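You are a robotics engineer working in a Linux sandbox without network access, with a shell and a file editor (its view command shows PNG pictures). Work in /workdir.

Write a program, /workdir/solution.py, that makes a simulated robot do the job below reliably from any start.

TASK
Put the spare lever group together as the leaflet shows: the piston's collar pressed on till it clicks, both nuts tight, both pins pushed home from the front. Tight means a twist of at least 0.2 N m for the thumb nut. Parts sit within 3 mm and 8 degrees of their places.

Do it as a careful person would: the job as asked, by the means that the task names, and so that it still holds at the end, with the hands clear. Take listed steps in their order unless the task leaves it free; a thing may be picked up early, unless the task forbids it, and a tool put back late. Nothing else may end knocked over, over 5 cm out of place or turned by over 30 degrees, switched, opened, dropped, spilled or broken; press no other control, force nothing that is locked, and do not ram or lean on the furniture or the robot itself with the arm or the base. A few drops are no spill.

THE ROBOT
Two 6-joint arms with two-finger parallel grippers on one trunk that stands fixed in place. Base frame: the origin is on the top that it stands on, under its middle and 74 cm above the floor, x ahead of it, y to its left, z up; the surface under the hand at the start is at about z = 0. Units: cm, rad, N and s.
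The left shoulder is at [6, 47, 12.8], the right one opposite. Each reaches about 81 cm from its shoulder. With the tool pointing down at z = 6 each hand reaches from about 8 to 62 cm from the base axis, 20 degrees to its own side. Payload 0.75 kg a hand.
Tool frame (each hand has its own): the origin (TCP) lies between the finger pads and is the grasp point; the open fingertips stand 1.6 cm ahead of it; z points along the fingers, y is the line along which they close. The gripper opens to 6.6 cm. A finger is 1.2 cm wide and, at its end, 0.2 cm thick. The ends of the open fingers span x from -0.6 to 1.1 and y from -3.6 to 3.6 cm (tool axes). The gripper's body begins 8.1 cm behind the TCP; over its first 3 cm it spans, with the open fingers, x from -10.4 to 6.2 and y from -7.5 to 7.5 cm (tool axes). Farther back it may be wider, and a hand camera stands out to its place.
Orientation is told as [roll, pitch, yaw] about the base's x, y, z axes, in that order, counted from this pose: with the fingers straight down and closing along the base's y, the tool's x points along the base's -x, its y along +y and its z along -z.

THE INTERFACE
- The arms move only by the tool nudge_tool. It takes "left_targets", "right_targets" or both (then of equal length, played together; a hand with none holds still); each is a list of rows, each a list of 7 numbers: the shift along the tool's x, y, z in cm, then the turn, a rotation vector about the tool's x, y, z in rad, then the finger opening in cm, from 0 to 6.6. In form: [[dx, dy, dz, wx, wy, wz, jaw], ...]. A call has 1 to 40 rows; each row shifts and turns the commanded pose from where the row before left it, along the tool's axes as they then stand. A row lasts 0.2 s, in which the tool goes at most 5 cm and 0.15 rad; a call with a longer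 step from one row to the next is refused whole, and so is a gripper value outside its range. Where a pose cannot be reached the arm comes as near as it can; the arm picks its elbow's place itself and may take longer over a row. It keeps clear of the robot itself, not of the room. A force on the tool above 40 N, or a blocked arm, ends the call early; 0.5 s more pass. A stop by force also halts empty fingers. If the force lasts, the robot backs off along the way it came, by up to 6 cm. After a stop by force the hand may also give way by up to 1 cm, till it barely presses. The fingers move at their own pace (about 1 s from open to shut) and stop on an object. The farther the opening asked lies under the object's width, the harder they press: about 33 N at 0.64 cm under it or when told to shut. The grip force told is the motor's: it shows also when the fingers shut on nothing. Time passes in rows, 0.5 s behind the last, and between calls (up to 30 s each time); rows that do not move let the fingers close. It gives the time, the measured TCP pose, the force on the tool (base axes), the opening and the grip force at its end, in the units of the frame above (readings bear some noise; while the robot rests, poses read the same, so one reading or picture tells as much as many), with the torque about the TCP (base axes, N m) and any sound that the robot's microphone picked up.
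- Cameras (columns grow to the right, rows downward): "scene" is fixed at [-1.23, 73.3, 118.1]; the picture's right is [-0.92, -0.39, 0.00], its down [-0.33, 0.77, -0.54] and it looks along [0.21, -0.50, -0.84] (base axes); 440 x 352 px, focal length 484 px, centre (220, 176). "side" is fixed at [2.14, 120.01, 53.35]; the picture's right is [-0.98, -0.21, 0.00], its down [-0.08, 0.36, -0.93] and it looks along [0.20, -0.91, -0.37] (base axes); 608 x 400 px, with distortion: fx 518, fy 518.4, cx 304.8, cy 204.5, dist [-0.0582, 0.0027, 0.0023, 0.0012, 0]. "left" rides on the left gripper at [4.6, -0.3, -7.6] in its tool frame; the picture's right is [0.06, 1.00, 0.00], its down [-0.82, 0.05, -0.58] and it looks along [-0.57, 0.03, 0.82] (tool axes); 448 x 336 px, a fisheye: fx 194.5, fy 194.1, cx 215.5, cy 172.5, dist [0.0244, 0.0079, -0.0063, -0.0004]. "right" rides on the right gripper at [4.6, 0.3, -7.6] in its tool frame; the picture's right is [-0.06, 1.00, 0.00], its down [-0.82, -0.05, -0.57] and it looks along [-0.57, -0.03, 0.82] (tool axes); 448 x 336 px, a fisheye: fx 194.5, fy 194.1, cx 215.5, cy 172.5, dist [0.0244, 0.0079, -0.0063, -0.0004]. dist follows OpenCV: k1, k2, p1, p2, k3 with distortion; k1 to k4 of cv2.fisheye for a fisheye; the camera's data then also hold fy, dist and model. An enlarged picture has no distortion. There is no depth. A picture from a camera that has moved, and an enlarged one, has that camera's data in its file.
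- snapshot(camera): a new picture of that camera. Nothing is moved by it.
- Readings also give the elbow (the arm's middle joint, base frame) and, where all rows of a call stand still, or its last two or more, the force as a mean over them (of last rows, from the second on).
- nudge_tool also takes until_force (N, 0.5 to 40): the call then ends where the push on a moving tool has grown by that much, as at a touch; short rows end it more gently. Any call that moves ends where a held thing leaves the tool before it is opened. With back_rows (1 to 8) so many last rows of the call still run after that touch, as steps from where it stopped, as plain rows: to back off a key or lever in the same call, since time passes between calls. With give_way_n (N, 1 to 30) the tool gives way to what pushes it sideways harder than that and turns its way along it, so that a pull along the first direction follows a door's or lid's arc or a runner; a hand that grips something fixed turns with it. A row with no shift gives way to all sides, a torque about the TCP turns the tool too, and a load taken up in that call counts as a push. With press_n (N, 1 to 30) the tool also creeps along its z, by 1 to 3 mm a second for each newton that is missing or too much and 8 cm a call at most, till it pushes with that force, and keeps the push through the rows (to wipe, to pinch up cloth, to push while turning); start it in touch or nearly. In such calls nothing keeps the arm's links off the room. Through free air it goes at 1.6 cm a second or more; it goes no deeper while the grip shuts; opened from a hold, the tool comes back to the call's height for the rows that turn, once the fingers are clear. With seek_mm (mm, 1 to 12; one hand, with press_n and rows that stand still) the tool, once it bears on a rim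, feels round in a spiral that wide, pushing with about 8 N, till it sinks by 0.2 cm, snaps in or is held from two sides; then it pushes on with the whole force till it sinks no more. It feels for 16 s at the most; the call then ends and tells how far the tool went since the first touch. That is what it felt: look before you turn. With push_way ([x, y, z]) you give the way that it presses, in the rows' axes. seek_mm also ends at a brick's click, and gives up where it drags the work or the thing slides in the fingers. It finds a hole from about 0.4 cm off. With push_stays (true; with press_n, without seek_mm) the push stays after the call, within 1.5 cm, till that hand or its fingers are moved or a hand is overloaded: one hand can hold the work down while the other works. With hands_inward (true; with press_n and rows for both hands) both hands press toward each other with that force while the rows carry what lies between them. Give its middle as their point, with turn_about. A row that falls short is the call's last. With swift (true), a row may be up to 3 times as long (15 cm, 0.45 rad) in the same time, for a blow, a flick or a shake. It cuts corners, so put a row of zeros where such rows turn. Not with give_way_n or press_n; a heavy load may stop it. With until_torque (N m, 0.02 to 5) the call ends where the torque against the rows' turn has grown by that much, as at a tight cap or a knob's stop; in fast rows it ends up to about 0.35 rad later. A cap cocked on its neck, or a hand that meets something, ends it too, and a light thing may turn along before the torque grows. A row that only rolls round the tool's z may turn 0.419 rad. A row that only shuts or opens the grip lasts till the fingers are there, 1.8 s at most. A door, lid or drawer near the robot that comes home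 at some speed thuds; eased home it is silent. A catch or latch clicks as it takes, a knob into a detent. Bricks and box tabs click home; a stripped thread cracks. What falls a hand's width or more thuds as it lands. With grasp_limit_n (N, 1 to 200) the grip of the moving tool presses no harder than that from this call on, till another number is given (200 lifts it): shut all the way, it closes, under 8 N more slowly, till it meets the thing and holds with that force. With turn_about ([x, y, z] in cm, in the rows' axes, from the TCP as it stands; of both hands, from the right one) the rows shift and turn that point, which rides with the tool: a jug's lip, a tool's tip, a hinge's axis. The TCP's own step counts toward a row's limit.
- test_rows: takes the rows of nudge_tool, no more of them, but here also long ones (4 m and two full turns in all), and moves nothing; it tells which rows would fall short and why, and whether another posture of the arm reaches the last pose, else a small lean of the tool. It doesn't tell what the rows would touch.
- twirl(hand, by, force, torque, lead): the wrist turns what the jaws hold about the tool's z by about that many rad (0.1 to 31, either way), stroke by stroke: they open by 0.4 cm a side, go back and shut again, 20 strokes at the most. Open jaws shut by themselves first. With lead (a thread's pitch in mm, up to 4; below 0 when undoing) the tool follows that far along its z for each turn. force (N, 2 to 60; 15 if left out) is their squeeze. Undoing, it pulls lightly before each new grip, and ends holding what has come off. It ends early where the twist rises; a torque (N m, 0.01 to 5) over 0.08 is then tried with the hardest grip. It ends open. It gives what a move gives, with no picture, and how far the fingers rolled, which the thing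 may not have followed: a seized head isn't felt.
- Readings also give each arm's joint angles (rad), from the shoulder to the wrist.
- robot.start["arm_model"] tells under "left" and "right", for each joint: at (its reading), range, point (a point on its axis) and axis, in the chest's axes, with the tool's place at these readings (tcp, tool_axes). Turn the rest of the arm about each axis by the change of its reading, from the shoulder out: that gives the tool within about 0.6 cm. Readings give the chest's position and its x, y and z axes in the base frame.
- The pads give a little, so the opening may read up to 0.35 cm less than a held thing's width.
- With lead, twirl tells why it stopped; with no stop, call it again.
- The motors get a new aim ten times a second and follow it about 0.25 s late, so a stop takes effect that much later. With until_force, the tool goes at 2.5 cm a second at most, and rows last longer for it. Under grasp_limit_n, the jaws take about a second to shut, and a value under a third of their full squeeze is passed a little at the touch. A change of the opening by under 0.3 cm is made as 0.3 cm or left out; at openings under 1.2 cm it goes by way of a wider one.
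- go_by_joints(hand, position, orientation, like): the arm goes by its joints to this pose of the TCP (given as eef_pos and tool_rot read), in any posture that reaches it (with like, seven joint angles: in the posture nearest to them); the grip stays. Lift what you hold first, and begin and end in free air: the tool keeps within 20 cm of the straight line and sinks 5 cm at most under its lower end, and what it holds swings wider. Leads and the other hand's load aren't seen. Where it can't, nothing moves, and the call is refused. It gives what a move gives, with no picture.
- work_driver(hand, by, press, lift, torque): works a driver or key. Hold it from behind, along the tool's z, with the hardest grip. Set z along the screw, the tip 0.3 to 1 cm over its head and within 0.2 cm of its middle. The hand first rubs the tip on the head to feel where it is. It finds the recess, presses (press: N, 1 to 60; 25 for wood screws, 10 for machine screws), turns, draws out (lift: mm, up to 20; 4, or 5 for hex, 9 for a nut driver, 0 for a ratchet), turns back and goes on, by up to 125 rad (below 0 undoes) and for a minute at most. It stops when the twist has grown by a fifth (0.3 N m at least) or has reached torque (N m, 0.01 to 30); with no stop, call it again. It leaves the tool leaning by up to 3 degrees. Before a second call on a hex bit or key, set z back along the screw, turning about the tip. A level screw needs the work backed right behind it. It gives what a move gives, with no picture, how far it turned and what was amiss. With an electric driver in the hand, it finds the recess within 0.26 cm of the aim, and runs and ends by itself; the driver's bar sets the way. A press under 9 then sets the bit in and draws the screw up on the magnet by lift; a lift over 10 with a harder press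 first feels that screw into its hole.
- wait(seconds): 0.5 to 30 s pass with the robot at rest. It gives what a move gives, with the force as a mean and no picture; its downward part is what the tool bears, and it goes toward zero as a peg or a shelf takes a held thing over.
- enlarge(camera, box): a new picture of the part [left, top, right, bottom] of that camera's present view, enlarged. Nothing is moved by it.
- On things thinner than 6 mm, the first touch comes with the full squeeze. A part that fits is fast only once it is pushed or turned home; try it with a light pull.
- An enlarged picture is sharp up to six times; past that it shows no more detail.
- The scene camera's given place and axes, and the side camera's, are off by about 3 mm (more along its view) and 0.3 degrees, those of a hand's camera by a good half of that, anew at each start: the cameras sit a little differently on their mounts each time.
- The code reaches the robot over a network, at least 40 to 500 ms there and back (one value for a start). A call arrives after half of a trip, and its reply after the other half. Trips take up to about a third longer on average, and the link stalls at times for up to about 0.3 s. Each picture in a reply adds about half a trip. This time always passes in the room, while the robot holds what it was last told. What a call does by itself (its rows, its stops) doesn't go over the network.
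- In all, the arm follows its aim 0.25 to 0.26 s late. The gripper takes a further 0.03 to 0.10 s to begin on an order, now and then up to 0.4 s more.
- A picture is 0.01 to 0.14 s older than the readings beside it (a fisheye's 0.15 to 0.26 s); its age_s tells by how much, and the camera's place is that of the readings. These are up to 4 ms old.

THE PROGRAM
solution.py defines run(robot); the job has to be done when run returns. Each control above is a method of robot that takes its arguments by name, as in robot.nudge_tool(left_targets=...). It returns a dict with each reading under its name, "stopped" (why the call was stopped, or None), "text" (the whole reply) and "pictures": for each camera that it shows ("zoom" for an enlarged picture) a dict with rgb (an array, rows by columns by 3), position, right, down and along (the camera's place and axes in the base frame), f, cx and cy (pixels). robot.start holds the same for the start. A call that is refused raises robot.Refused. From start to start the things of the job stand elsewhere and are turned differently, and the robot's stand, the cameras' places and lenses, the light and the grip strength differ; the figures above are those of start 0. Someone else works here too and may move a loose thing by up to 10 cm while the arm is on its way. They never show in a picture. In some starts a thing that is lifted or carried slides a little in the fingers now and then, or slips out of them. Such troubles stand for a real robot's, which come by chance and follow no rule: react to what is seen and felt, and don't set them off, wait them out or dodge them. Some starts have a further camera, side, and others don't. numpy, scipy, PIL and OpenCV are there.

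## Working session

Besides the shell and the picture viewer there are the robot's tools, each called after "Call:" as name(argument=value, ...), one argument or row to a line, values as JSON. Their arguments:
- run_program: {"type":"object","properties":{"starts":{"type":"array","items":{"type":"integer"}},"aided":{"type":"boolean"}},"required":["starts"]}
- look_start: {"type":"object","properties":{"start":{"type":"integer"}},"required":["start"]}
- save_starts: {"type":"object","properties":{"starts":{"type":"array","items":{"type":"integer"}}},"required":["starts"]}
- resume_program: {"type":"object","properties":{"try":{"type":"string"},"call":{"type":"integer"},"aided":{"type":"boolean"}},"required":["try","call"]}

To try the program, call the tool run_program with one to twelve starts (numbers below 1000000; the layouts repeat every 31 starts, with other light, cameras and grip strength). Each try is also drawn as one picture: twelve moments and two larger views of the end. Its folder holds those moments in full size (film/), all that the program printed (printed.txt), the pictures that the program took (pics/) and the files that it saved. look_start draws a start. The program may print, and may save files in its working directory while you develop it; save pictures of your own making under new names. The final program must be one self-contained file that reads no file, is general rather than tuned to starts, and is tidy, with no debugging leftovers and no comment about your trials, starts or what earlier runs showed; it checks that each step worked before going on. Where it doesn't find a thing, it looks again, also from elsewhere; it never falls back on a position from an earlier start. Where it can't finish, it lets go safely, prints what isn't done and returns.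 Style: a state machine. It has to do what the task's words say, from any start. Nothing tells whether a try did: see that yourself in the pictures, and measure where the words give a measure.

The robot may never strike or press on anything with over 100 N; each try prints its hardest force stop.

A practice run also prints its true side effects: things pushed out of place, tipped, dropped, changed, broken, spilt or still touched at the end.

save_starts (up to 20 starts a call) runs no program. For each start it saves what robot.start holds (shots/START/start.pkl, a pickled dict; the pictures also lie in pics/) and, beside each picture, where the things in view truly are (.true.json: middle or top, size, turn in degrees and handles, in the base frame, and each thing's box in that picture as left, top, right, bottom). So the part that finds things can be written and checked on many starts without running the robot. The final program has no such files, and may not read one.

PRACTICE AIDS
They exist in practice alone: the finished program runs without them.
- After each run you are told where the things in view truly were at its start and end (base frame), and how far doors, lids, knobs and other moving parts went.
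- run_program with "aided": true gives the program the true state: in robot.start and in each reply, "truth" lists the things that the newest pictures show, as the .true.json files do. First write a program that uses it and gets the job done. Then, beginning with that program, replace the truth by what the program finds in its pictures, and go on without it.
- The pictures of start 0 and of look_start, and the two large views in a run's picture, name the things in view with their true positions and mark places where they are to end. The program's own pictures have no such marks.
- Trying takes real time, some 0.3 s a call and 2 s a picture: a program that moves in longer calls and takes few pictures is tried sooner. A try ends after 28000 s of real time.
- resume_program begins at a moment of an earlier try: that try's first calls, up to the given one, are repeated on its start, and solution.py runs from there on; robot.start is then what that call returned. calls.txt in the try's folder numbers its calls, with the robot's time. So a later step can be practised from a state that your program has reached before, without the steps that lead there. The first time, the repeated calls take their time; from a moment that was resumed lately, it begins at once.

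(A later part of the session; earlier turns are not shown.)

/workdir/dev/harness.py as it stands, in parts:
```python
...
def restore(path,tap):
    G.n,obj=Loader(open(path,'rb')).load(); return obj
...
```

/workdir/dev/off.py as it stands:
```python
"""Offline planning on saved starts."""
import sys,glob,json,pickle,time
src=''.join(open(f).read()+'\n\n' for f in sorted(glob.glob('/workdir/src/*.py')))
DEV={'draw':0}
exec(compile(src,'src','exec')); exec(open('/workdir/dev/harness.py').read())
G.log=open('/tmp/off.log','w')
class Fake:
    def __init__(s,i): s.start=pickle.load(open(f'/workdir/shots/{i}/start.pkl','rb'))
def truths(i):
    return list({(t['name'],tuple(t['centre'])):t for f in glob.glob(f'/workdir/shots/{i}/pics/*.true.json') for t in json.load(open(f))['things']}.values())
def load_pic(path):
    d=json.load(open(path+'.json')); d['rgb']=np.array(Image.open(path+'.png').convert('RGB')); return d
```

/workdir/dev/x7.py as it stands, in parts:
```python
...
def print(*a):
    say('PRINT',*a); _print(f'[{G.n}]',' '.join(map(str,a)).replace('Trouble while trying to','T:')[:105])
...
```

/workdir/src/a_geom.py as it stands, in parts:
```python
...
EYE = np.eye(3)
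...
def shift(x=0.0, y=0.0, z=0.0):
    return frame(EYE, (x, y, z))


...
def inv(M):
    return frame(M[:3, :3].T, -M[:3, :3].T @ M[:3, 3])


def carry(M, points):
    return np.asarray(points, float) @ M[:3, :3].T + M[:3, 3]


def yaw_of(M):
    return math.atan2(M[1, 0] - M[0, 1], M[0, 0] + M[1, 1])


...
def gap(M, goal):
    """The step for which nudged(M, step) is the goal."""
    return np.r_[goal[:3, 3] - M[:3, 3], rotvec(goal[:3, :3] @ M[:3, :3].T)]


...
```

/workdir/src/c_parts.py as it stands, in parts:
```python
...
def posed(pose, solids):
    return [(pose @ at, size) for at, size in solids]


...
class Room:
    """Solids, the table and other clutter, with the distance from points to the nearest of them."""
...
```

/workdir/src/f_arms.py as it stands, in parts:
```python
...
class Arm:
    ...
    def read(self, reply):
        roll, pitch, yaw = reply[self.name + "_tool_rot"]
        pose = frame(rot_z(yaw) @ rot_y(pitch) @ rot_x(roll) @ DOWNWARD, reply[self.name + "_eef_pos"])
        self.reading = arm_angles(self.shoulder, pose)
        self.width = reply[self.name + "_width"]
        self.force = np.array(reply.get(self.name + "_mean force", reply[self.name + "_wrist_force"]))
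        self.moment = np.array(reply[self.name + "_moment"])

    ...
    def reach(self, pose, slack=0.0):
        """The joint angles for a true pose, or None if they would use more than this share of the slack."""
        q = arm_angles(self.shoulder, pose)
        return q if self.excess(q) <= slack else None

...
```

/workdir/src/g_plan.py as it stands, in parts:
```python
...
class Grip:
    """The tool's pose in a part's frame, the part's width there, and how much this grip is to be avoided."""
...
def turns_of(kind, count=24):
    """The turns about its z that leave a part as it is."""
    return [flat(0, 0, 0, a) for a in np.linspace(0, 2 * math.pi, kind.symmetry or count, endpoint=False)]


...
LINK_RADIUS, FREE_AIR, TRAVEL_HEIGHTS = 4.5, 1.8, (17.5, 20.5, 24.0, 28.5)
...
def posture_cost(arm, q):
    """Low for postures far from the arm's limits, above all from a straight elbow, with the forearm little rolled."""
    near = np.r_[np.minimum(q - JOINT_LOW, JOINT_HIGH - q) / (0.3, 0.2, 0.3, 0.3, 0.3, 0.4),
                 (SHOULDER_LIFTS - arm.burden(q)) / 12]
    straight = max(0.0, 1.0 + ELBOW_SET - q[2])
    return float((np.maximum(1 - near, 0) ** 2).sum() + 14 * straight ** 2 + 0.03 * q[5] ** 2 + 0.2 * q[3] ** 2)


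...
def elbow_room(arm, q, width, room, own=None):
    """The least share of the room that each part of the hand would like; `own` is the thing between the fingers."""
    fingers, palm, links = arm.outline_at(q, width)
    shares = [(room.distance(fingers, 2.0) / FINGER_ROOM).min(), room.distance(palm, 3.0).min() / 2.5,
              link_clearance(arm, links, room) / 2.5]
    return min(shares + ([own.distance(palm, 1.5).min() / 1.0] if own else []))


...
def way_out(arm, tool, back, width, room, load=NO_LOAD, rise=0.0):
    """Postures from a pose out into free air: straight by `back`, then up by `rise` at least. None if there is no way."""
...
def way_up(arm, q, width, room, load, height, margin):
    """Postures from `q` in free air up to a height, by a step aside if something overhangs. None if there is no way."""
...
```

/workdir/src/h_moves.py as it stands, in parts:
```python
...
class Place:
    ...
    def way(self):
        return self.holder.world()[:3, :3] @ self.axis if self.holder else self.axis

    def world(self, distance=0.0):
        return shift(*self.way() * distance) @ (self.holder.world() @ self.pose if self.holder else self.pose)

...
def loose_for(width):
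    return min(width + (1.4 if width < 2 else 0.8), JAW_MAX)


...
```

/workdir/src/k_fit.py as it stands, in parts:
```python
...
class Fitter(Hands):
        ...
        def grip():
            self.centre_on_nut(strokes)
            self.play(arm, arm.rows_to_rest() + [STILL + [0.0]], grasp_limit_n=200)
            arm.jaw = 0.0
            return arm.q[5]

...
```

Call:
run_program(
  starts=[9,6,11,14,1,16,18,19,21,22],
  aided=true,
)

```text
start 9: the program ran to its end; ended at 1315 s after 820 calls; force stops 0; side effects: none; picture: runs/048_start9/film.png
truly, at the start (base frame, cm): spare group head middle [32.7, -6.7, 7.9], turned -84.0 degrees; cylinder liner middle [19.4, 9.4, 3.2], turned 123.0 degrees; piston middle [39.7, 23.3, 6.4], turned -118.0 degrees; piston seal middle [19.2, -1.9, 0.4], turned -154.0 degrees; piston seal middle [10.3, 25.7, 0.4], turned -172.0 degrees; spacer ring middle [48.1, -1.4, 0.4], turned 65.0 degrees; cylinder cover middle [30.1, -25.4, 2.3], turned -89.0 degrees; hand lever middle [41.7, -31.7, 3.9], turned -89.0 degrees; cross pin middle [33.2, -34.8, 3.4], turned -89.0 degrees; cross pin middle [33.3, -39.8, 3.4], turned -89.0 degrees; piston collar middle [37.6, 8.9, 0.8], turned -92.0 degrees; thumb nut middle [23.3, -34.5, 1.6], turned -89.0 degrees; thumb nut middle [23.4, -40.5, 1.6], turned -89.0 degrees; crank nut middle [41.6, 43.4, 16.3], turned -90.0 degrees; mill crank middle [41.6, 39.2, 16.3], turned -90.0 degrees; mill hopper middle [41.6, 43.4, 11.5], turned -90.0 degrees
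truly, at the end (base frame, cm): spare group head middle [32.7, -6.7, 7.9], turned -84.0 degrees; cylinder liner middle [32.3, -2.7, 6.4], turned 95.0 degrees; piston middle [32.3, -2.7, 9.4], turned 95.0 degrees; piston seal middle [32.3, -2.8, 4.2], turned -153.0 degrees; piston seal middle [32.3, -2.8, 5.8], turned -17.0 degrees; spacer ring middle [32.2, -2.7, 5.0], turned 6.0 degrees; cylinder cover middle [32.3, -2.8, 10.1], turned -85.0 degrees; hand lever middle [32.8, -8.2, 14.8], turned -85.0 degrees; cross pin middle [31.4, 2.0, 14.8], turned -82.0 degrees; cross pin middle [31.8, -2.8, 14.8], turned -53.0 degrees; piston collar middle [32.3, -2.7, 7.1], turned -76.0 degrees; thumb nut middle [36.9, -2.3, 11.4], turned 11.0 degrees; thumb nut middle [27.7, -3.2, 11.4], turned 167.0 degrees; crank nut middle [41.6, 43.4, 16.3], turned -90.0 degrees; mill crank middle [41.6, 39.2, 16.3], turned -90.0 degrees; mill hopper middle [41.6, 43.4, 11.5], turned -90.0 degrees
[820] The lever group is put together.
calls 820 t 1315.2 real 980 cpu 64

start 6: the program ran to its end; ended at 1272 s after 729 calls; force stops 0; side effects: none; picture: runs/048_start6/film.png
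truly, at the start (base frame, cm): spare group head middle [23.3, -0.9, 7.9], turned -154.0 degrees; cylinder liner middle [38.3, 18.1, 3.2], turned 11.0 degrees; piston middle [42.7, 27.5, 6.4], turned -118.0 degrees; piston seal middle [15.1, 18.6, 0.4], turned 135.0 degrees; piston seal middle [41.1, -0.8, 0.4], turned 45.0 degrees; spacer ring middle [25.9, 31.8, 0.4], turned 49.0 degrees; cylinder cover middle [22.0, -18.7, 2.3], turned -96.0 degrees; hand lever middle [32.8, -26.4, 3.9], turned -96.0 degrees; cross pin middle [23.9, -28.4, 3.4], turned -96.0 degrees; cross pin middle [23.4, -33.4, 3.4], turned -96.0 degrees; piston collar middle [25.2, 15.9, 0.8], turned -120.0 degrees; thumb nut middle [14.2, -26.9, 1.6], turned -96.0 degrees; thumb nut middle [13.6, -32.9, 1.6], turned -96.0 degrees; crank nut middle [36.6, 48.4, 16.3], turned -90.0 degrees; mill crank middle [36.6, 44.2, 16.3], turned -90.0 degrees; mill hopper middle [36.6, 48.4, 11.5], turned -90.0 degrees
truly, at the end (base frame, cm): spare group head middle [23.3, -0.9, 7.9], turned -154.0 degrees; cylinder liner middle [27.0, 0.8, 6.4], turned -141.0 degrees; piston middle [26.9, 0.8, 9.4], turned -155.0 degrees; piston seal middle [26.9, 0.8, 5.8], turned -139.0 degrees; piston seal middle [26.9, 0.8, 4.2], turned 25.0 degrees; spacer ring middle [26.9, 0.8, 5.0], turned 18.0 degrees; cylinder cover middle [26.9, 0.8, 10.1], turned -155.0 degrees; hand lever middle [22.1, -1.5, 14.8], turned -154.0 degrees; cross pin middle [42.9, -30.0, 0.7], turned 0.0 degrees; cross pin middle [23.4, -33.4, 3.4], turned -96.0 degrees; piston collar middle [26.9, 0.8, 7.1], turned -64.0 degrees; thumb nut middle [28.9, -3.3, 11.4], turned -80.0 degrees; thumb nut middle [25.0, 5.0, 11.4], turned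 56.0 degrees; crank nut middle [36.6, 48.4, 16.3], turned -90.0 degrees; mill crank middle [36.6, 44.2, 16.3], turned -90.0 degrees; mill hopper middle [36.6, 48.4, 11.5], turned -90.0 degrees
[708] T: put a pin in: the pin cannot be brought to its place in this grip
[710] T: put a pin in: the pin cannot be brought to its place in this grip
[712] T: put a pin in: the pin cannot be brought to its place in this grip
[713] T: put a pin in: the pin cannot be brought to its place in this grip
[729] Not done: put a pin in; put a pin in; push a pin home; push a pin home
calls 729 t 1272.0 real 913 cpu 69

start 11: the program ran to its end; ended at 1676 s after 853 calls; force stops 0; side effects: none; picture: runs/048_start11/film.png
truly, at the start (base frame, cm): spare group head middle [36.6, 6.1, 7.9], turned -93.0 degrees; cylinder liner middle [23.1, 9.8, 3.2], turned 133.0 degrees; piston middle [47.5, 33.5, 6.4], turned -79.0 degrees; piston seal middle [17.4, 31.2, 0.4], turned -158.0 degrees; piston seal middle [37.0, 33.2, 0.4], turned 134.0 degrees; spacer ring middle [49.0, 16.5, 0.4], turned 136.0 degrees; cylinder cover middle [31.5, -17.6, 2.3], turned -121.0 degrees; hand lever middle [37.9, -29.2, 3.9], turned -121.0 degrees; cross pin middle [29.1, -27.2, 3.4], turned -121.0 degrees; cross pin middle [26.5, -31.5, 3.4], turned -121.0 degrees; piston collar middle [27.3, 26.7, 0.8], turned -60.0 degrees; thumb nut middle [20.9, -21.7, 1.6], turned -121.0 degrees; thumb nut middle [17.2, -28.3, 1.6], turned -85.0 degrees; parts board middle [30.3, -24.5, 2.4], turned -121.0 degrees; lever group leaflet middle [64.1, 1.7, 13.3], turned -89.0 degrees; mill crank middle [41.6, 49.2, 16.3], turned -90.0 degrees
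truly, at the end (base frame, cm): spare group head middle [36.6, 6.1, 7.9], turned -93.0 degrees; cylinder liner middle [36.9, 10.1, 6.4], turned 130.0 degrees; piston middle [36.8, 10.1, 9.4], turned 87.0 degrees; piston seal middle [36.8, 10.1, 5.8], turned -162.0 degrees; piston seal middle [36.8, 10.1, 4.2], turned 65.0 degrees; spacer ring middle [36.9, 10.1, 5.0], turned -160.0 degrees; cylinder cover middle [36.8, 10.0, 10.1], turned 86.0 degrees; hand lever middle [36.6, 4.6, 14.8], turned -93.0 degrees; cross pin middle [36.7, 14.9, 14.8], turned -85.0 degrees; cross pin middle [36.4, 10.1, 14.8], turned -83.0 degrees; piston collar middle [36.8, 10.1, 7.1], turned -72.0 degrees; thumb nut middle [32.2, 10.4, 11.4], turned -79.0 degrees; thumb nut middle [41.4, 9.8, 11.4], turned 0.0 degrees; mill crank middle [41.6, 49.2, 16.3], turned -90.0 degrees; crank nut middle [41.6, 53.4, 16.3], turned -90.0 degrees; mill hopper middle [41.6, 53.4, 11.5], turned -90.0 degrees
[156] T: put the piston in: the left arm stopped in row 4 (left hand): the held thing left the tool; the comman
[178] T: put the first seal on: the left arm stopped in row 4 (left hand): the held thing left the tool; the co
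[853] The lever group is put together.
calls 853 t 1675.5 real 1099 cpu 70

start 14: the program ran to its end; ended at 487 s after 333 calls; force stops 0; side effects: none; picture: runs/048_start14/film.png
truly, at the start (base frame, cm): spare group head middle [26.9, -8.4, 7.9], turned 7.0 degrees; cylinder liner middle [41.6, 5.4, 3.2], turned -69.0 degrees; piston middle [34.1, 23.3, 6.4], turned -94.0 degrees; piston seal middle [14.0, 16.2, 0.4], turned 80.0 degrees; piston seal middle [36.1, 15.5, 0.4], turned 126.0 degrees; spacer ring middle [46.5, -4.4, 0.4], turned -24.0 degrees; cylinder cover middle [27.6, -29.9, 2.3], turned -68.0 degrees; hand lever middle [40.7, -31.7, 3.9], turned -68.0 degrees; cross pin middle [33.9, -37.6, 3.4], turned -68.0 degrees; cross pin middle [35.8, -42.2, 3.4], turned -68.0 degrees; piston collar middle [45.0, 15.2, 0.8], turned -96.0 degrees; thumb nut middle [23.8, -39.6, 1.6], turned 154.0 degrees; thumb nut middle [26.8, -46.5, 1.6], turned -68.0 degrees; crank nut middle [41.6, 43.4, 16.3], turned -90.0 degrees; mill hopper middle [41.6, 43.4, 11.5], turned -90.0 degrees; mill crank middle [41.6, 39.2, 16.3], turned -90.0 degrees
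truly, at the end (base frame, cm): spare group head middle [26.9, -8.4, 7.9], turned 7.0 degrees; cylinder liner middle [23.0, -8.9, 6.4], turned 3.0 degrees; piston middle [23.0, -8.8, 9.4], turned -173.0 degrees; piston seal middle [18.0, 10.4, 0.4], turned 83.0 degrees; cylinder cover middle [27.6, -29.9, 2.3], turned -68.0 degrees; hand lever middle [40.7, -31.7, 3.9], turned -68.0 degrees; cross pin middle [33.9, -37.6, 3.4], turned -68.0 degrees; cross pin middle [35.8, -42.2, 3.4], turned -68.0 degrees; piston collar middle [45.0, 15.2, 0.8], turned -96.0 degrees; thumb nut middle [23.8, -39.6, 1.6], turned 154.0 degrees; thumb nut middle [26.8, -46.5, 1.6], turned -68.0 degrees; crank nut middle [41.6, 43.4, 16.3], turned -90.0 degrees; mill crank middle [41.6, 39.2, 16.3], turned -90.0 degrees; mill hopper middle [41.6, 43.4, 11.5], turned -90.0 degrees; ring burr middle [41.6, 43.4, 8.0], turned -90.0 degrees; cone burr middle [41.6, 43.4, 8.6], turned -90.0 degrees
[209] T: put the spacer ring on: the grip on the spacer ring is 0.00 cm wide
[260] T: put the second seal on: the seal cannot be brought to its place in this grip
[262] T: put the second seal on: the seal cannot be brought to its place in this grip
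[285] T: put the second seal on: the seal is not where it was
[318] T: put the second seal on: the seal cannot be brought to its place in this grip
[333] Not done: put the second seal on; put the collar on; press the collar till it clicks; put the cover on; s
calls 333 t 487.2 real 316 cpu 36

start 1: the program ran to its end; ended at 1523 s after 911 calls; force stops 0; side effects: none; picture: runs/048_start1/film.png
truly, at the start (base frame, cm): spare group head middle [23.4, 8.9, 7.9], turned -102.0 degrees; cylinder liner middle [47.9, 23.4, 3.2], turned -120.0 degrees; piston middle [44.1, 35.9, 6.4], turned -99.0 degrees; piston seal middle [35.8, 41.3, 0.4], turned -61.0 degrees; piston seal middle [41.5, 12.2, 0.4], turned -153.0 degrees; spacer ring middle [25.0, 39.7, 0.4], turned 92.0 degrees; cylinder cover middle [36.4, -17.5, 2.3], turned -124.0 degrees; hand lever middle [42.3, -29.4, 3.9], turned -124.0 degrees; cross pin middle [33.5, -27.0, 3.4], turned -124.0 degrees; cross pin middle [30.7, -31.1, 3.4], turned -124.0 degrees; piston collar middle [37.1, 26.4, 0.8], turned -92.0 degrees; thumb nut middle [25.6, -21.1, 1.6], turned -124.0 degrees; thumb nut middle [20.6, -26.3, 1.6], turned 165.0 degrees; parts board middle [34.8, -24.3, 2.4], turned -124.0 degrees; lever group leaflet middle [64.2, 3.4, 13.3], turned -90.0 degrees; mill crank middle [41.6, 49.2, 16.3], turned -90.0 degrees
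truly, at the end (base frame, cm): spare group head middle [23.4, 8.9, 7.9], turned -102.0 degrees; cylinder liner middle [24.3, 12.8, 6.4], turned -41.0 degrees; piston middle [24.3, 12.8, 9.4], turned -102.0 degrees; piston seal middle [24.3, 12.8, 4.2], turned -17.0 degrees; piston seal middle [24.3, 12.8, 5.8], turned 167.0 degrees; spacer ring middle [24.2, 12.8, 5.0], turned 81.0 degrees; cylinder cover middle [24.3, 12.8, 10.1], turned 78.0 degrees; hand lever middle [23.3, 7.5, 14.8], turned -101.0 degrees; cross pin middle [24.8, 17.6, 14.8], turned -93.0 degrees; cross pin middle [23.9, 12.8, 14.8], turned -93.0 degrees; piston collar middle [24.3, 12.8, 7.1], turned -133.0 degrees; thumb nut middle [19.8, 13.8, 11.4], turned 173.0 degrees; thumb nut middle [28.8, 11.9, 11.4], turned -88.0 degrees; mill crank middle [41.6, 49.2, 16.3], turned -90.0 degrees; crank nut middle [41.6, 53.4, 16.3], turned -90.0 degrees; mill hopper middle [41.6, 53.4, 11.5], turned -90.0 degrees
[787] T: put a pin in: the pin does not go in
[911] The lever group is put together.
calls 911 t 1523.0 real 1103 cpu 91

start 16: the program ran to its end; ended at 1536 s after 957 calls; force stops 0; side effects: none; picture: runs/048_start16/film.png
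truly, at the start (base frame, cm): spare group head middle [35.6, 6.4, 7.9], turned -90.0 degrees; cylinder liner middle [36.7, 22.9, 3.2], turned 1.0 degrees; piston middle [34.5, 36.6, 6.4], turned -33.0 degrees; piston seal middle [23.4, 14.6, 0.4], turned 15.0 degrees; piston seal middle [47.1, -5.9, 0.4], turned -91.0 degrees; spacer ring middle [20.8, 31.1, 0.4], turned -153.0 degrees; cylinder cover middle [32.2, -17.2, 2.3], turned -88.0 degrees; hand lever middle [43.9, -23.4, 3.9], turned -88.0 degrees; cross pin middle [35.4, -26.6, 3.4], turned -88.0 degrees; cross pin middle [35.6, -31.6, 3.4], turned -88.0 degrees; piston collar middle [49.3, 21.4, 0.8], turned -111.0 degrees; thumb nut middle [25.5, -26.5, 1.6], turned -88.0 degrees; thumb nut middle [25.7, -32.5, 1.6], turned -88.0 degrees; parts board middle [34.9, -23.7, 2.4], turned -88.0 degrees; lever group leaflet middle [64.7, 3.1, 13.3], turned -89.0 degrees
truly, at the end (base frame, cm): spare group head middle [35.6, 6.4, 7.9], turned -90.0 degrees; cylinder liner middle [35.7, 10.4, 6.4], turned -107.0 degrees; piston middle [35.7, 10.3, 9.4], turned 90.0 degrees; piston seal middle [35.7, 10.3, 4.2], turned 48.0 degrees; spacer ring middle [35.7, 10.3, 5.0], turned -49.0 degrees; cylinder cover middle [35.6, 10.3, 10.1], turned 90.0 degrees; hand lever middle [35.7, 4.9, 14.8], turned -90.0 degrees; cross pin middle [35.2, 15.1, 14.8], turned -87.0 degrees; cross pin middle [35.2, 10.3, 14.8], turned -80.0 degrees; piston collar middle [35.7, 10.3, 7.1], turned -73.0 degrees; thumb nut middle [31.0, 10.4, 11.4], turned -46.0 degrees; thumb nut middle [40.2, 10.4, 11.4], turned -72.0 degrees; mill crank middle [41.6, 49.2, 16.3], turned -90.0 degrees; crank nut middle [41.6, 53.4, 16.3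], turned -90.0 degrees; mill hopper middle [41.6, 53.4, 11.5], turned -90.0 degrees; ring burr middle [41.6, 53.4, 8.0], turned -90.0 degrees
[186] T: put the first seal on: the left arm stopped in row 5 (left hand): the held thing left the tool; the co
[957] The lever group is put together.
calls 957 t 1536.2 real 1097 cpu 75

start 18: the program ran to its end; ended at 1658 s after 852 calls; force stops 0; side effects: none; picture: runs/048_start18/film.png
truly, at the start (base frame, cm): spare group head middle [34.0, 3.6, 7.9], turned -93.0 degrees; cylinder liner middle [34.1, 33.2, 3.2], turned -118.0 degrees; piston middle [48.2, 30.7, 6.4], turned -7.0 degrees; piston seal middle [45.3, 11.5, 0.4], turned 52.0 degrees; piston seal middle [20.4, 4.4, 0.4], turned -68.0 degrees; spacer ring middle [29.9, 20.1, 0.4], turned 87.0 degrees; cylinder cover middle [29.0, -17.2, 2.3], turned -108.0 degrees; hand lever middle [37.9, -27.0, 3.9], turned -108.0 degrees; cross pin middle [28.8, -27.2, 3.4], turned -108.0 degrees; cross pin middle [27.3, -31.9, 3.4], turned -108.0 degrees; piston collar middle [39.3, 25.0, 0.8], turned -79.0 degrees; thumb nut middle [19.6, -23.7, 1.6], turned -108.0 degrees; thumb nut middle [17.8, -29.4, 1.6], turned -108.0 degrees; parts board middle [29.4, -24.2, 2.4], turned -108.0 degrees; lever group leaflet middle [64.9, 2.9, 13.3], turned -90.0 degrees
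truly, at the end (base frame, cm): spare group head middle [34.0, 3.6, 7.9], turned -94.0 degrees; cylinder liner middle [34.3, 7.6, 6.4], turned -156.0 degrees; piston middle [34.2, 7.5, 9.4], turned -93.0 degrees; piston seal middle [34.2, 7.5, 5.8], turned -177.0 degrees; piston seal middle [34.2, 7.6, 4.2], turned -161.0 degrees; spacer ring middle [34.2, 7.5, 5.0], turned 137.0 degrees; cylinder cover middle [34.2, 7.5, 10.1], turned 87.0 degrees; hand lever middle [34.0, 2.1, 14.8], turned -93.0 degrees; cross pin middle [34.1, 12.3, 14.8], turned -85.0 degrees; cross pin middle [33.8, 7.5, 14.8], turned -83.0 degrees; piston collar middle [34.2, 7.5, 7.1], turned -110.0 degrees; thumb nut middle [29.6, 7.9, 11.4], turned 131.0 degrees; thumb nut middle [38.8, 7.3, 11.4], turned 32.0 degrees; mill crank middle [41.6, 49.2, 16.3], turned -90.0 degrees; crank nut middle [41.6, 53.4, 16.3], turned -90.0 degrees; mill hopper middle [41.6, 53.4, 11.5], turned -90.0 degrees
[852] The lever group is put together.
calls 852 t 1657.4 real 1132 cpu 77

start 19: the program ran to its end; ended at 1500 s after 932 calls; force stops 0; side effects: none; picture: runs/048_start19/film.png
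truly, at the start (base frame, cm): spare group head middle [32.6, 8.1, 7.9], turned -89.0 degrees; cylinder liner middle [39.1, 29.5, 3.2], turned 66.0 degrees; piston middle [34.9, 39.9, 6.4], turned -82.0 degrees; piston seal middle [21.1, 0.0, 0.4], turned -142.0 degrees; piston seal middle [15.8, 31.0, 0.4], turned 113.0 degrees; spacer ring middle [25.7, 38.6, 0.4], turned -10.0 degrees; cylinder cover middle [26.7, -21.2, 2.3], turned -60.0 degrees; hand lever middle [39.9, -21.2, 3.9], turned -60.0 degrees; cross pin middle [33.9, -28.0, 3.4], turned -60.0 degrees; cross pin middle [36.3, -32.4, 3.4], turned -60.0 degrees; piston collar middle [29.4, 27.4, 0.8], turned -112.0 degrees; thumb nut middle [25.0, -32.5, 1.6], turned -60.0 degrees; thumb nut middle [28.0, -37.7, 1.6], turned -60.0 degrees; mill crank middle [41.6, 49.2, 16.3], turned -90.0 degrees; crank nut middle [41.6, 53.4, 16.3], turned -90.0 degrees; mill hopper middle [41.6, 53.4, 11.5], turned -90.0 degrees
truly, at the end (base frame, cm): spare group head middle [32.6, 8.1, 7.9], turned -89.0 degrees; cylinder liner middle [32.6, 12.0, 6.4], turned 67.0 degrees; piston middle [32.6, 12.0, 9.4], turned -89.0 degrees; piston seal middle [32.6, 12.0, 4.2], turned -136.0 degrees; piston seal middle [32.5, 12.0, 5.8], turned 112.0 degrees; spacer ring middle [32.6, 12.0, 5.0], turned -46.0 degrees; cylinder cover middle [32.6, 12.0, 10.1], turned 91.0 degrees; hand lever middle [32.7, 6.6, 14.8], turned -89.0 degrees; cross pin middle [32.1, 16.8, 14.8], turned -82.0 degrees; cross pin middle [32.2, 12.0, 14.8], turned -89.0 degrees; piston collar middle [32.6, 12.0, 7.1], turned -138.0 degrees; thumb nut middle [28.0, 12.0, 11.4], turned -58.0 degrees; thumb nut middle [37.2, 12.1, 11.4], turned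 66.0 degrees; mill crank middle [41.6, 49.2, 16.3], turned -90.0 degrees; crank nut middle [41.6, 53.4, 16.3], turned -90.0 degrees; mill hopper middle [41.6, 53.4, 11.5], turned -90.0 degrees
[104] T: put the liner in: the liner is not where it was
[932] The lever group is put together.
calls 932 t 1500.1 real 1054 cpu 76

start 21: the program ran to its end; ended at 1652 s after 949 calls; force stops 0; side effects: none; picture: runs/048_start21/film.png
truly, at the start (base frame, cm): spare group head middle [23.9, 7.0, 7.9], turned -67.0 degrees; cylinder liner middle [40.7, 23.8, 3.2], turned -110.0 degrees; piston middle [46.0, 35.6, 6.4], turned -65.0 degrees; piston seal middle [7.5, 21.0, 0.4], turned 35.0 degrees; piston seal middle [33.8, 33.7, 0.4], turned 7.0 degrees; spacer ring middle [38.4, 15.4, 0.4], turned -96.0 degrees; cylinder cover middle [34.0, -15.7, 2.3], turned -84.0 degrees; hand lever middle [46.1, -20.9, 3.9], turned -84.0 degrees; cross pin middle [37.9, -24.8, 3.4], turned -84.0 degrees; cross pin middle [38.5, -29.8, 3.4], turned -84.0 degrees; piston collar middle [32.3, 26.8, 0.8], turned -108.0 degrees; thumb nut middle [28.0, -25.4, 1.6], turned -84.0 degrees; thumb nut middle [28.7, -31.4, 1.6], turned -84.0 degrees; parts board middle [37.2, -21.9, 2.4], turned -84.0 degrees; lever group leaflet middle [64.6, 1.6, 13.3], turned -90.0 degrees; mill crank middle [41.6, 49.2, 16.3], turned -90.0 degrees
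truly, at the end (base frame, cm): spare group head middle [23.9, 7.0, 7.9], turned -67.0 degrees; cylinder liner middle [22.3, 10.7, 6.4], turned -113.0 degrees; piston middle [22.3, 10.7, 9.4], turned -67.0 degrees; piston seal middle [22.3, 10.7, 5.8], turned 45.0 degrees; piston seal middle [22.3, 10.6, 4.2], turned 1.0 degrees; spacer ring middle [22.4, 10.6, 5.0], turned -89.0 degrees; cylinder cover middle [22.3, 10.6, 10.1], turned 113.0 degrees; hand lever middle [24.4, 5.7, 14.8], turned -67.0 degrees; cross pin middle [14.4, -3.4, 0.7], turned 0.0 degrees; cross pin middle [38.5, -29.8, 3.4], turned -84.0 degrees; piston collar middle [22.3, 10.7, 7.1], turned -141.0 degrees; thumb nut middle [26.5, 12.5, 11.4], turned 57.0 degrees; thumb nut middle [18.1, 8.9, 11.4], turned -142.0 degrees; mill crank middle [41.6, 49.2, 16.3], turned -90.0 degrees; crank nut middle [41.6, 53.4, 16.3], turned -90.0 degrees; mill hopper middle [41.6, 53.4, 11.5], turned -90.0 degrees
[246] T: put the second seal on: the seal cannot be brought to its place in this grip
[248] T: put the second seal on: the seal cannot be brought to its place in this grip
[395] T: put the cover on: the left arm stopped in row 11 (left hand): the held thing left the tool; the comman
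[408] T: put the cover on: the cover is not where it was
[890] T: put a pin in: the lever is not where it was
[900] T: put a pin in: the lever is not where it was
[912] T: put a pin in: the lever is not where it was
[922] T: put a pin in: the lever is not where it was
[949] Not done: put a pin in; put a pin in; push a pin home; push a pin home
calls 949 t 1651.5 real 1173 cpu 129

start 22: the program ran to its end; ended at 1413 s after 867 calls; force stops 0; side effects: none; picture: runs/048_start22/film.png
truly, at the start (base frame, cm): spare group head middle [31.3, 3.5, 7.9], turned -77.0 degrees; cylinder liner middle [25.8, 39.2, 3.2], turned 75.0 degrees; piston middle [45.8, 25.6, 6.4], turned 4.0 degrees; piston seal middle [17.2, 14.6, 0.4], turned -129.0 degrees; piston seal middle [44.2, 14.6, 0.4], turned 74.0 degrees; spacer ring middle [26.0, 22.6, 0.4], turned 24.0 degrees; cylinder cover middle [31.1, -16.1, 2.3], turned -86.0 degrees; hand lever middle [43.1, -21.9, 3.9], turned -86.0 degrees; cross pin middle [34.7, -25.4, 3.4], turned -86.0 degrees; cross pin middle [35.1, -30.4, 3.4], turned -86.0 degrees; piston collar middle [35.9, 29.3, 0.8], turned -67.0 degrees; thumb nut middle [24.8, -25.6, 1.6], turned -86.0 degrees; thumb nut middle [25.2, -31.6, 1.6], turned -86.0 degrees; parts board middle [34.1, -22.4, 2.4], turned -86.0 degrees; lever group leaflet middle [62.5, 1.2, 13.3], turned -89.0 degrees
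truly, at the end (base frame, cm): spare group head middle [31.3, 3.5, 7.9], turned -77.0 degrees; cylinder liner middle [30.4, 7.4, 6.4], turned -2.0 degrees; piston middle [30.4, 7.4, 9.4], turned -77.0 degrees; piston seal middle [30.4, 7.4, 4.2], turned -99.0 degrees; piston seal middle [30.4, 7.4, 5.8], turned 135.0 degrees; spacer ring middle [30.4, 7.4, 5.0], turned 7.0 degrees; cylinder cover middle [30.4, 7.3, 10.1], turned 102.0 degrees; hand lever middle [31.6, 2.1, 14.8], turned -77.0 degrees; cross pin middle [28.9, 12.0, 14.8], turned -74.0 degrees; cross pin middle [29.9, 7.3, 14.8], turned -70.0 degrees; piston collar middle [30.4, 7.4, 7.1], turned -72.0 degrees; thumb nut middle [25.9, 6.4, 11.4], turned 144.0 degrees; thumb nut middle [34.9, 8.4, 11.4], turned -131.0 degrees; mill crank middle [41.6, 49.2, 16.3], turned -90.0 degrees; crank nut middle [41.6, 53.4, 16.3], turned -90.0 degrees; mill hopper middle [41.6, 53.4, 11.5], turned -90.0 degrees
[796] T: put a pin in: the pin does not come out
[867] The lever group is put together.
calls 867 t 1413.4 real 1028 cpu 79
```

```bash
cd /workdir; ls runs/048_start{6,14,21}/ck_t*; cat > dev/tb.py <<'E'
"""why a held part cannot be brought: tb.py run call"""
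exec(open('/workdir/dev/off.py').read())
np.set_printoptions(precision=2,suppress=True)
for a in sys.argv[1:]:
    run,n=a.split(':')
    job=restore(f'/workdir/runs/{run}/ck_t{n}.pkl',None); cell=job.cell; s=job.step; t=s.thing; m=job.move; arm=m.arm; place=m.place
    room=cell.room(arm,alone=True); g=Grip(inv(t.pose),arm.width,0)
    print(a,arm.name,'width',arm.width,'cost',round(m.cost,2),'relay' if place is not s.place else 'home','grip off',gap(m.grip.pose,g.pose), 'R orth',np.abs(t.pose[:3,:3]@t.pose[:3,:3].T-EYE).max())
    for g in (m.grip,g):
        back=place.way()*(place.back-place.drop); out=[]; w_=loose_for(g.width)
        pose=place.world(place.drop); own=Room(posed(pose,t.kind.solids),table=False); load=carry(inv(g.pose),t.kind.points)
        for turn in turns_of(t.kind):
            q,d=(arm.reach(shift(*back*k)@pose@turn@g.pose,.6) for k in (0,1))
            if q is None or d is None: continue
            sh=elbow_room(arm,q,w_,room,own); w=way_out(arm,pose@turn@g.pose,back,w_,room,load)
            if sh>-0.1: out.append(f"{math.degrees(yaw_of(turn)):.0f}:c{max(posture_cost(arm,q),posture_cost(arm,d)):.1f}s{sh:.2f}{'W' if w else ''}{'U' if w and any(way_up(arm,w[-1],w_,room,load,h,1.8) for h in TRAVEL_HEIGHTS[1:3]) else ''}")
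        print('  ',*out)
E
python3 dev/tb.py 048_start6:708 048_start14:260 048_start21:246
```

```text
runs/048_start14/ck_t209.pkl
runs/048_start14/ck_t260.pkl
runs/048_start14/ck_t262.pkl
runs/048_start14/ck_t285.pkl
runs/048_start21/ck_t246.pkl
runs/048_start21/ck_t248.pkl
runs/048_start21/ck_t395.pkl
runs/048_start21/ck_t408.pkl
runs/048_start6/ck_t708.pkl
runs/048_start6/ck_t710.pkl
runs/048_start6/ck_t712.pkl
runs/048_start6/ck_t713.pkl
048_start6:708 right width 1.25 cost 1.75 home grip off [ 0.25 -0.04 -0.01  0.   -0.06  0.03] R orth 1.887379141862766e-15
   135:c1.9s0.66WU 150:c0.4s0.53WU
   135:c2.7s0.81WU 150:c0.6s0.36
048_start14:260 left width 4.29 cost 1.35 home grip off [ 0.    0.01 -0.21 -0.01  0.04 -0.  ] R orth 1.6653345369377348e-15
   45:c1.7s0.23WU 60:c0.4s0.90WU 75:c0.2s1.20WU 90:c1.1s-0.01WU 165:c5.0s0.08WU
  
048_start21:246 left width 4.33 cost 0.01 home grip off [ 0.07  0.01 -0.19 -0.01 -0.01  0.01] R orth 2.55351295663786e-15
   0:c0.0s0.74WU 15:c0.0s0.56WU 30:c0.0s1.06WU 45:c0.0s0.68WU 60:c0.0s0.12WU 135:c0.2s0.08WU 150:c0.3s0.93WU 165:c1.1s0.56WU -165:c1.2s0.56WU -150:c0.3s0.93WU -135:c0.2s0.08WU -60:c0.0s0.12WU -45:c0.0s0.68WU -30:c0.0s1.06WU -15:c0.0s0.56WU
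   0:c0.0s-0.01WU 15:c0.0s0.02WU 30:c0.0s0.05WU 45:c0.0s0.08WU 60:c0.0s0.04WU 135:c0.2s-0.01WU 150:c0.3s0.08WU 165:c1.1s0.05 -165:c1.2s-0.01WU -150:c0.3s-0.04WU -135:c0.2s-0.06WU -60:c0.0s-0.10WU -45:c0.0s-0.08WU -30:c0.0s-0.06WU -15:c0.0s-0.03WU
```

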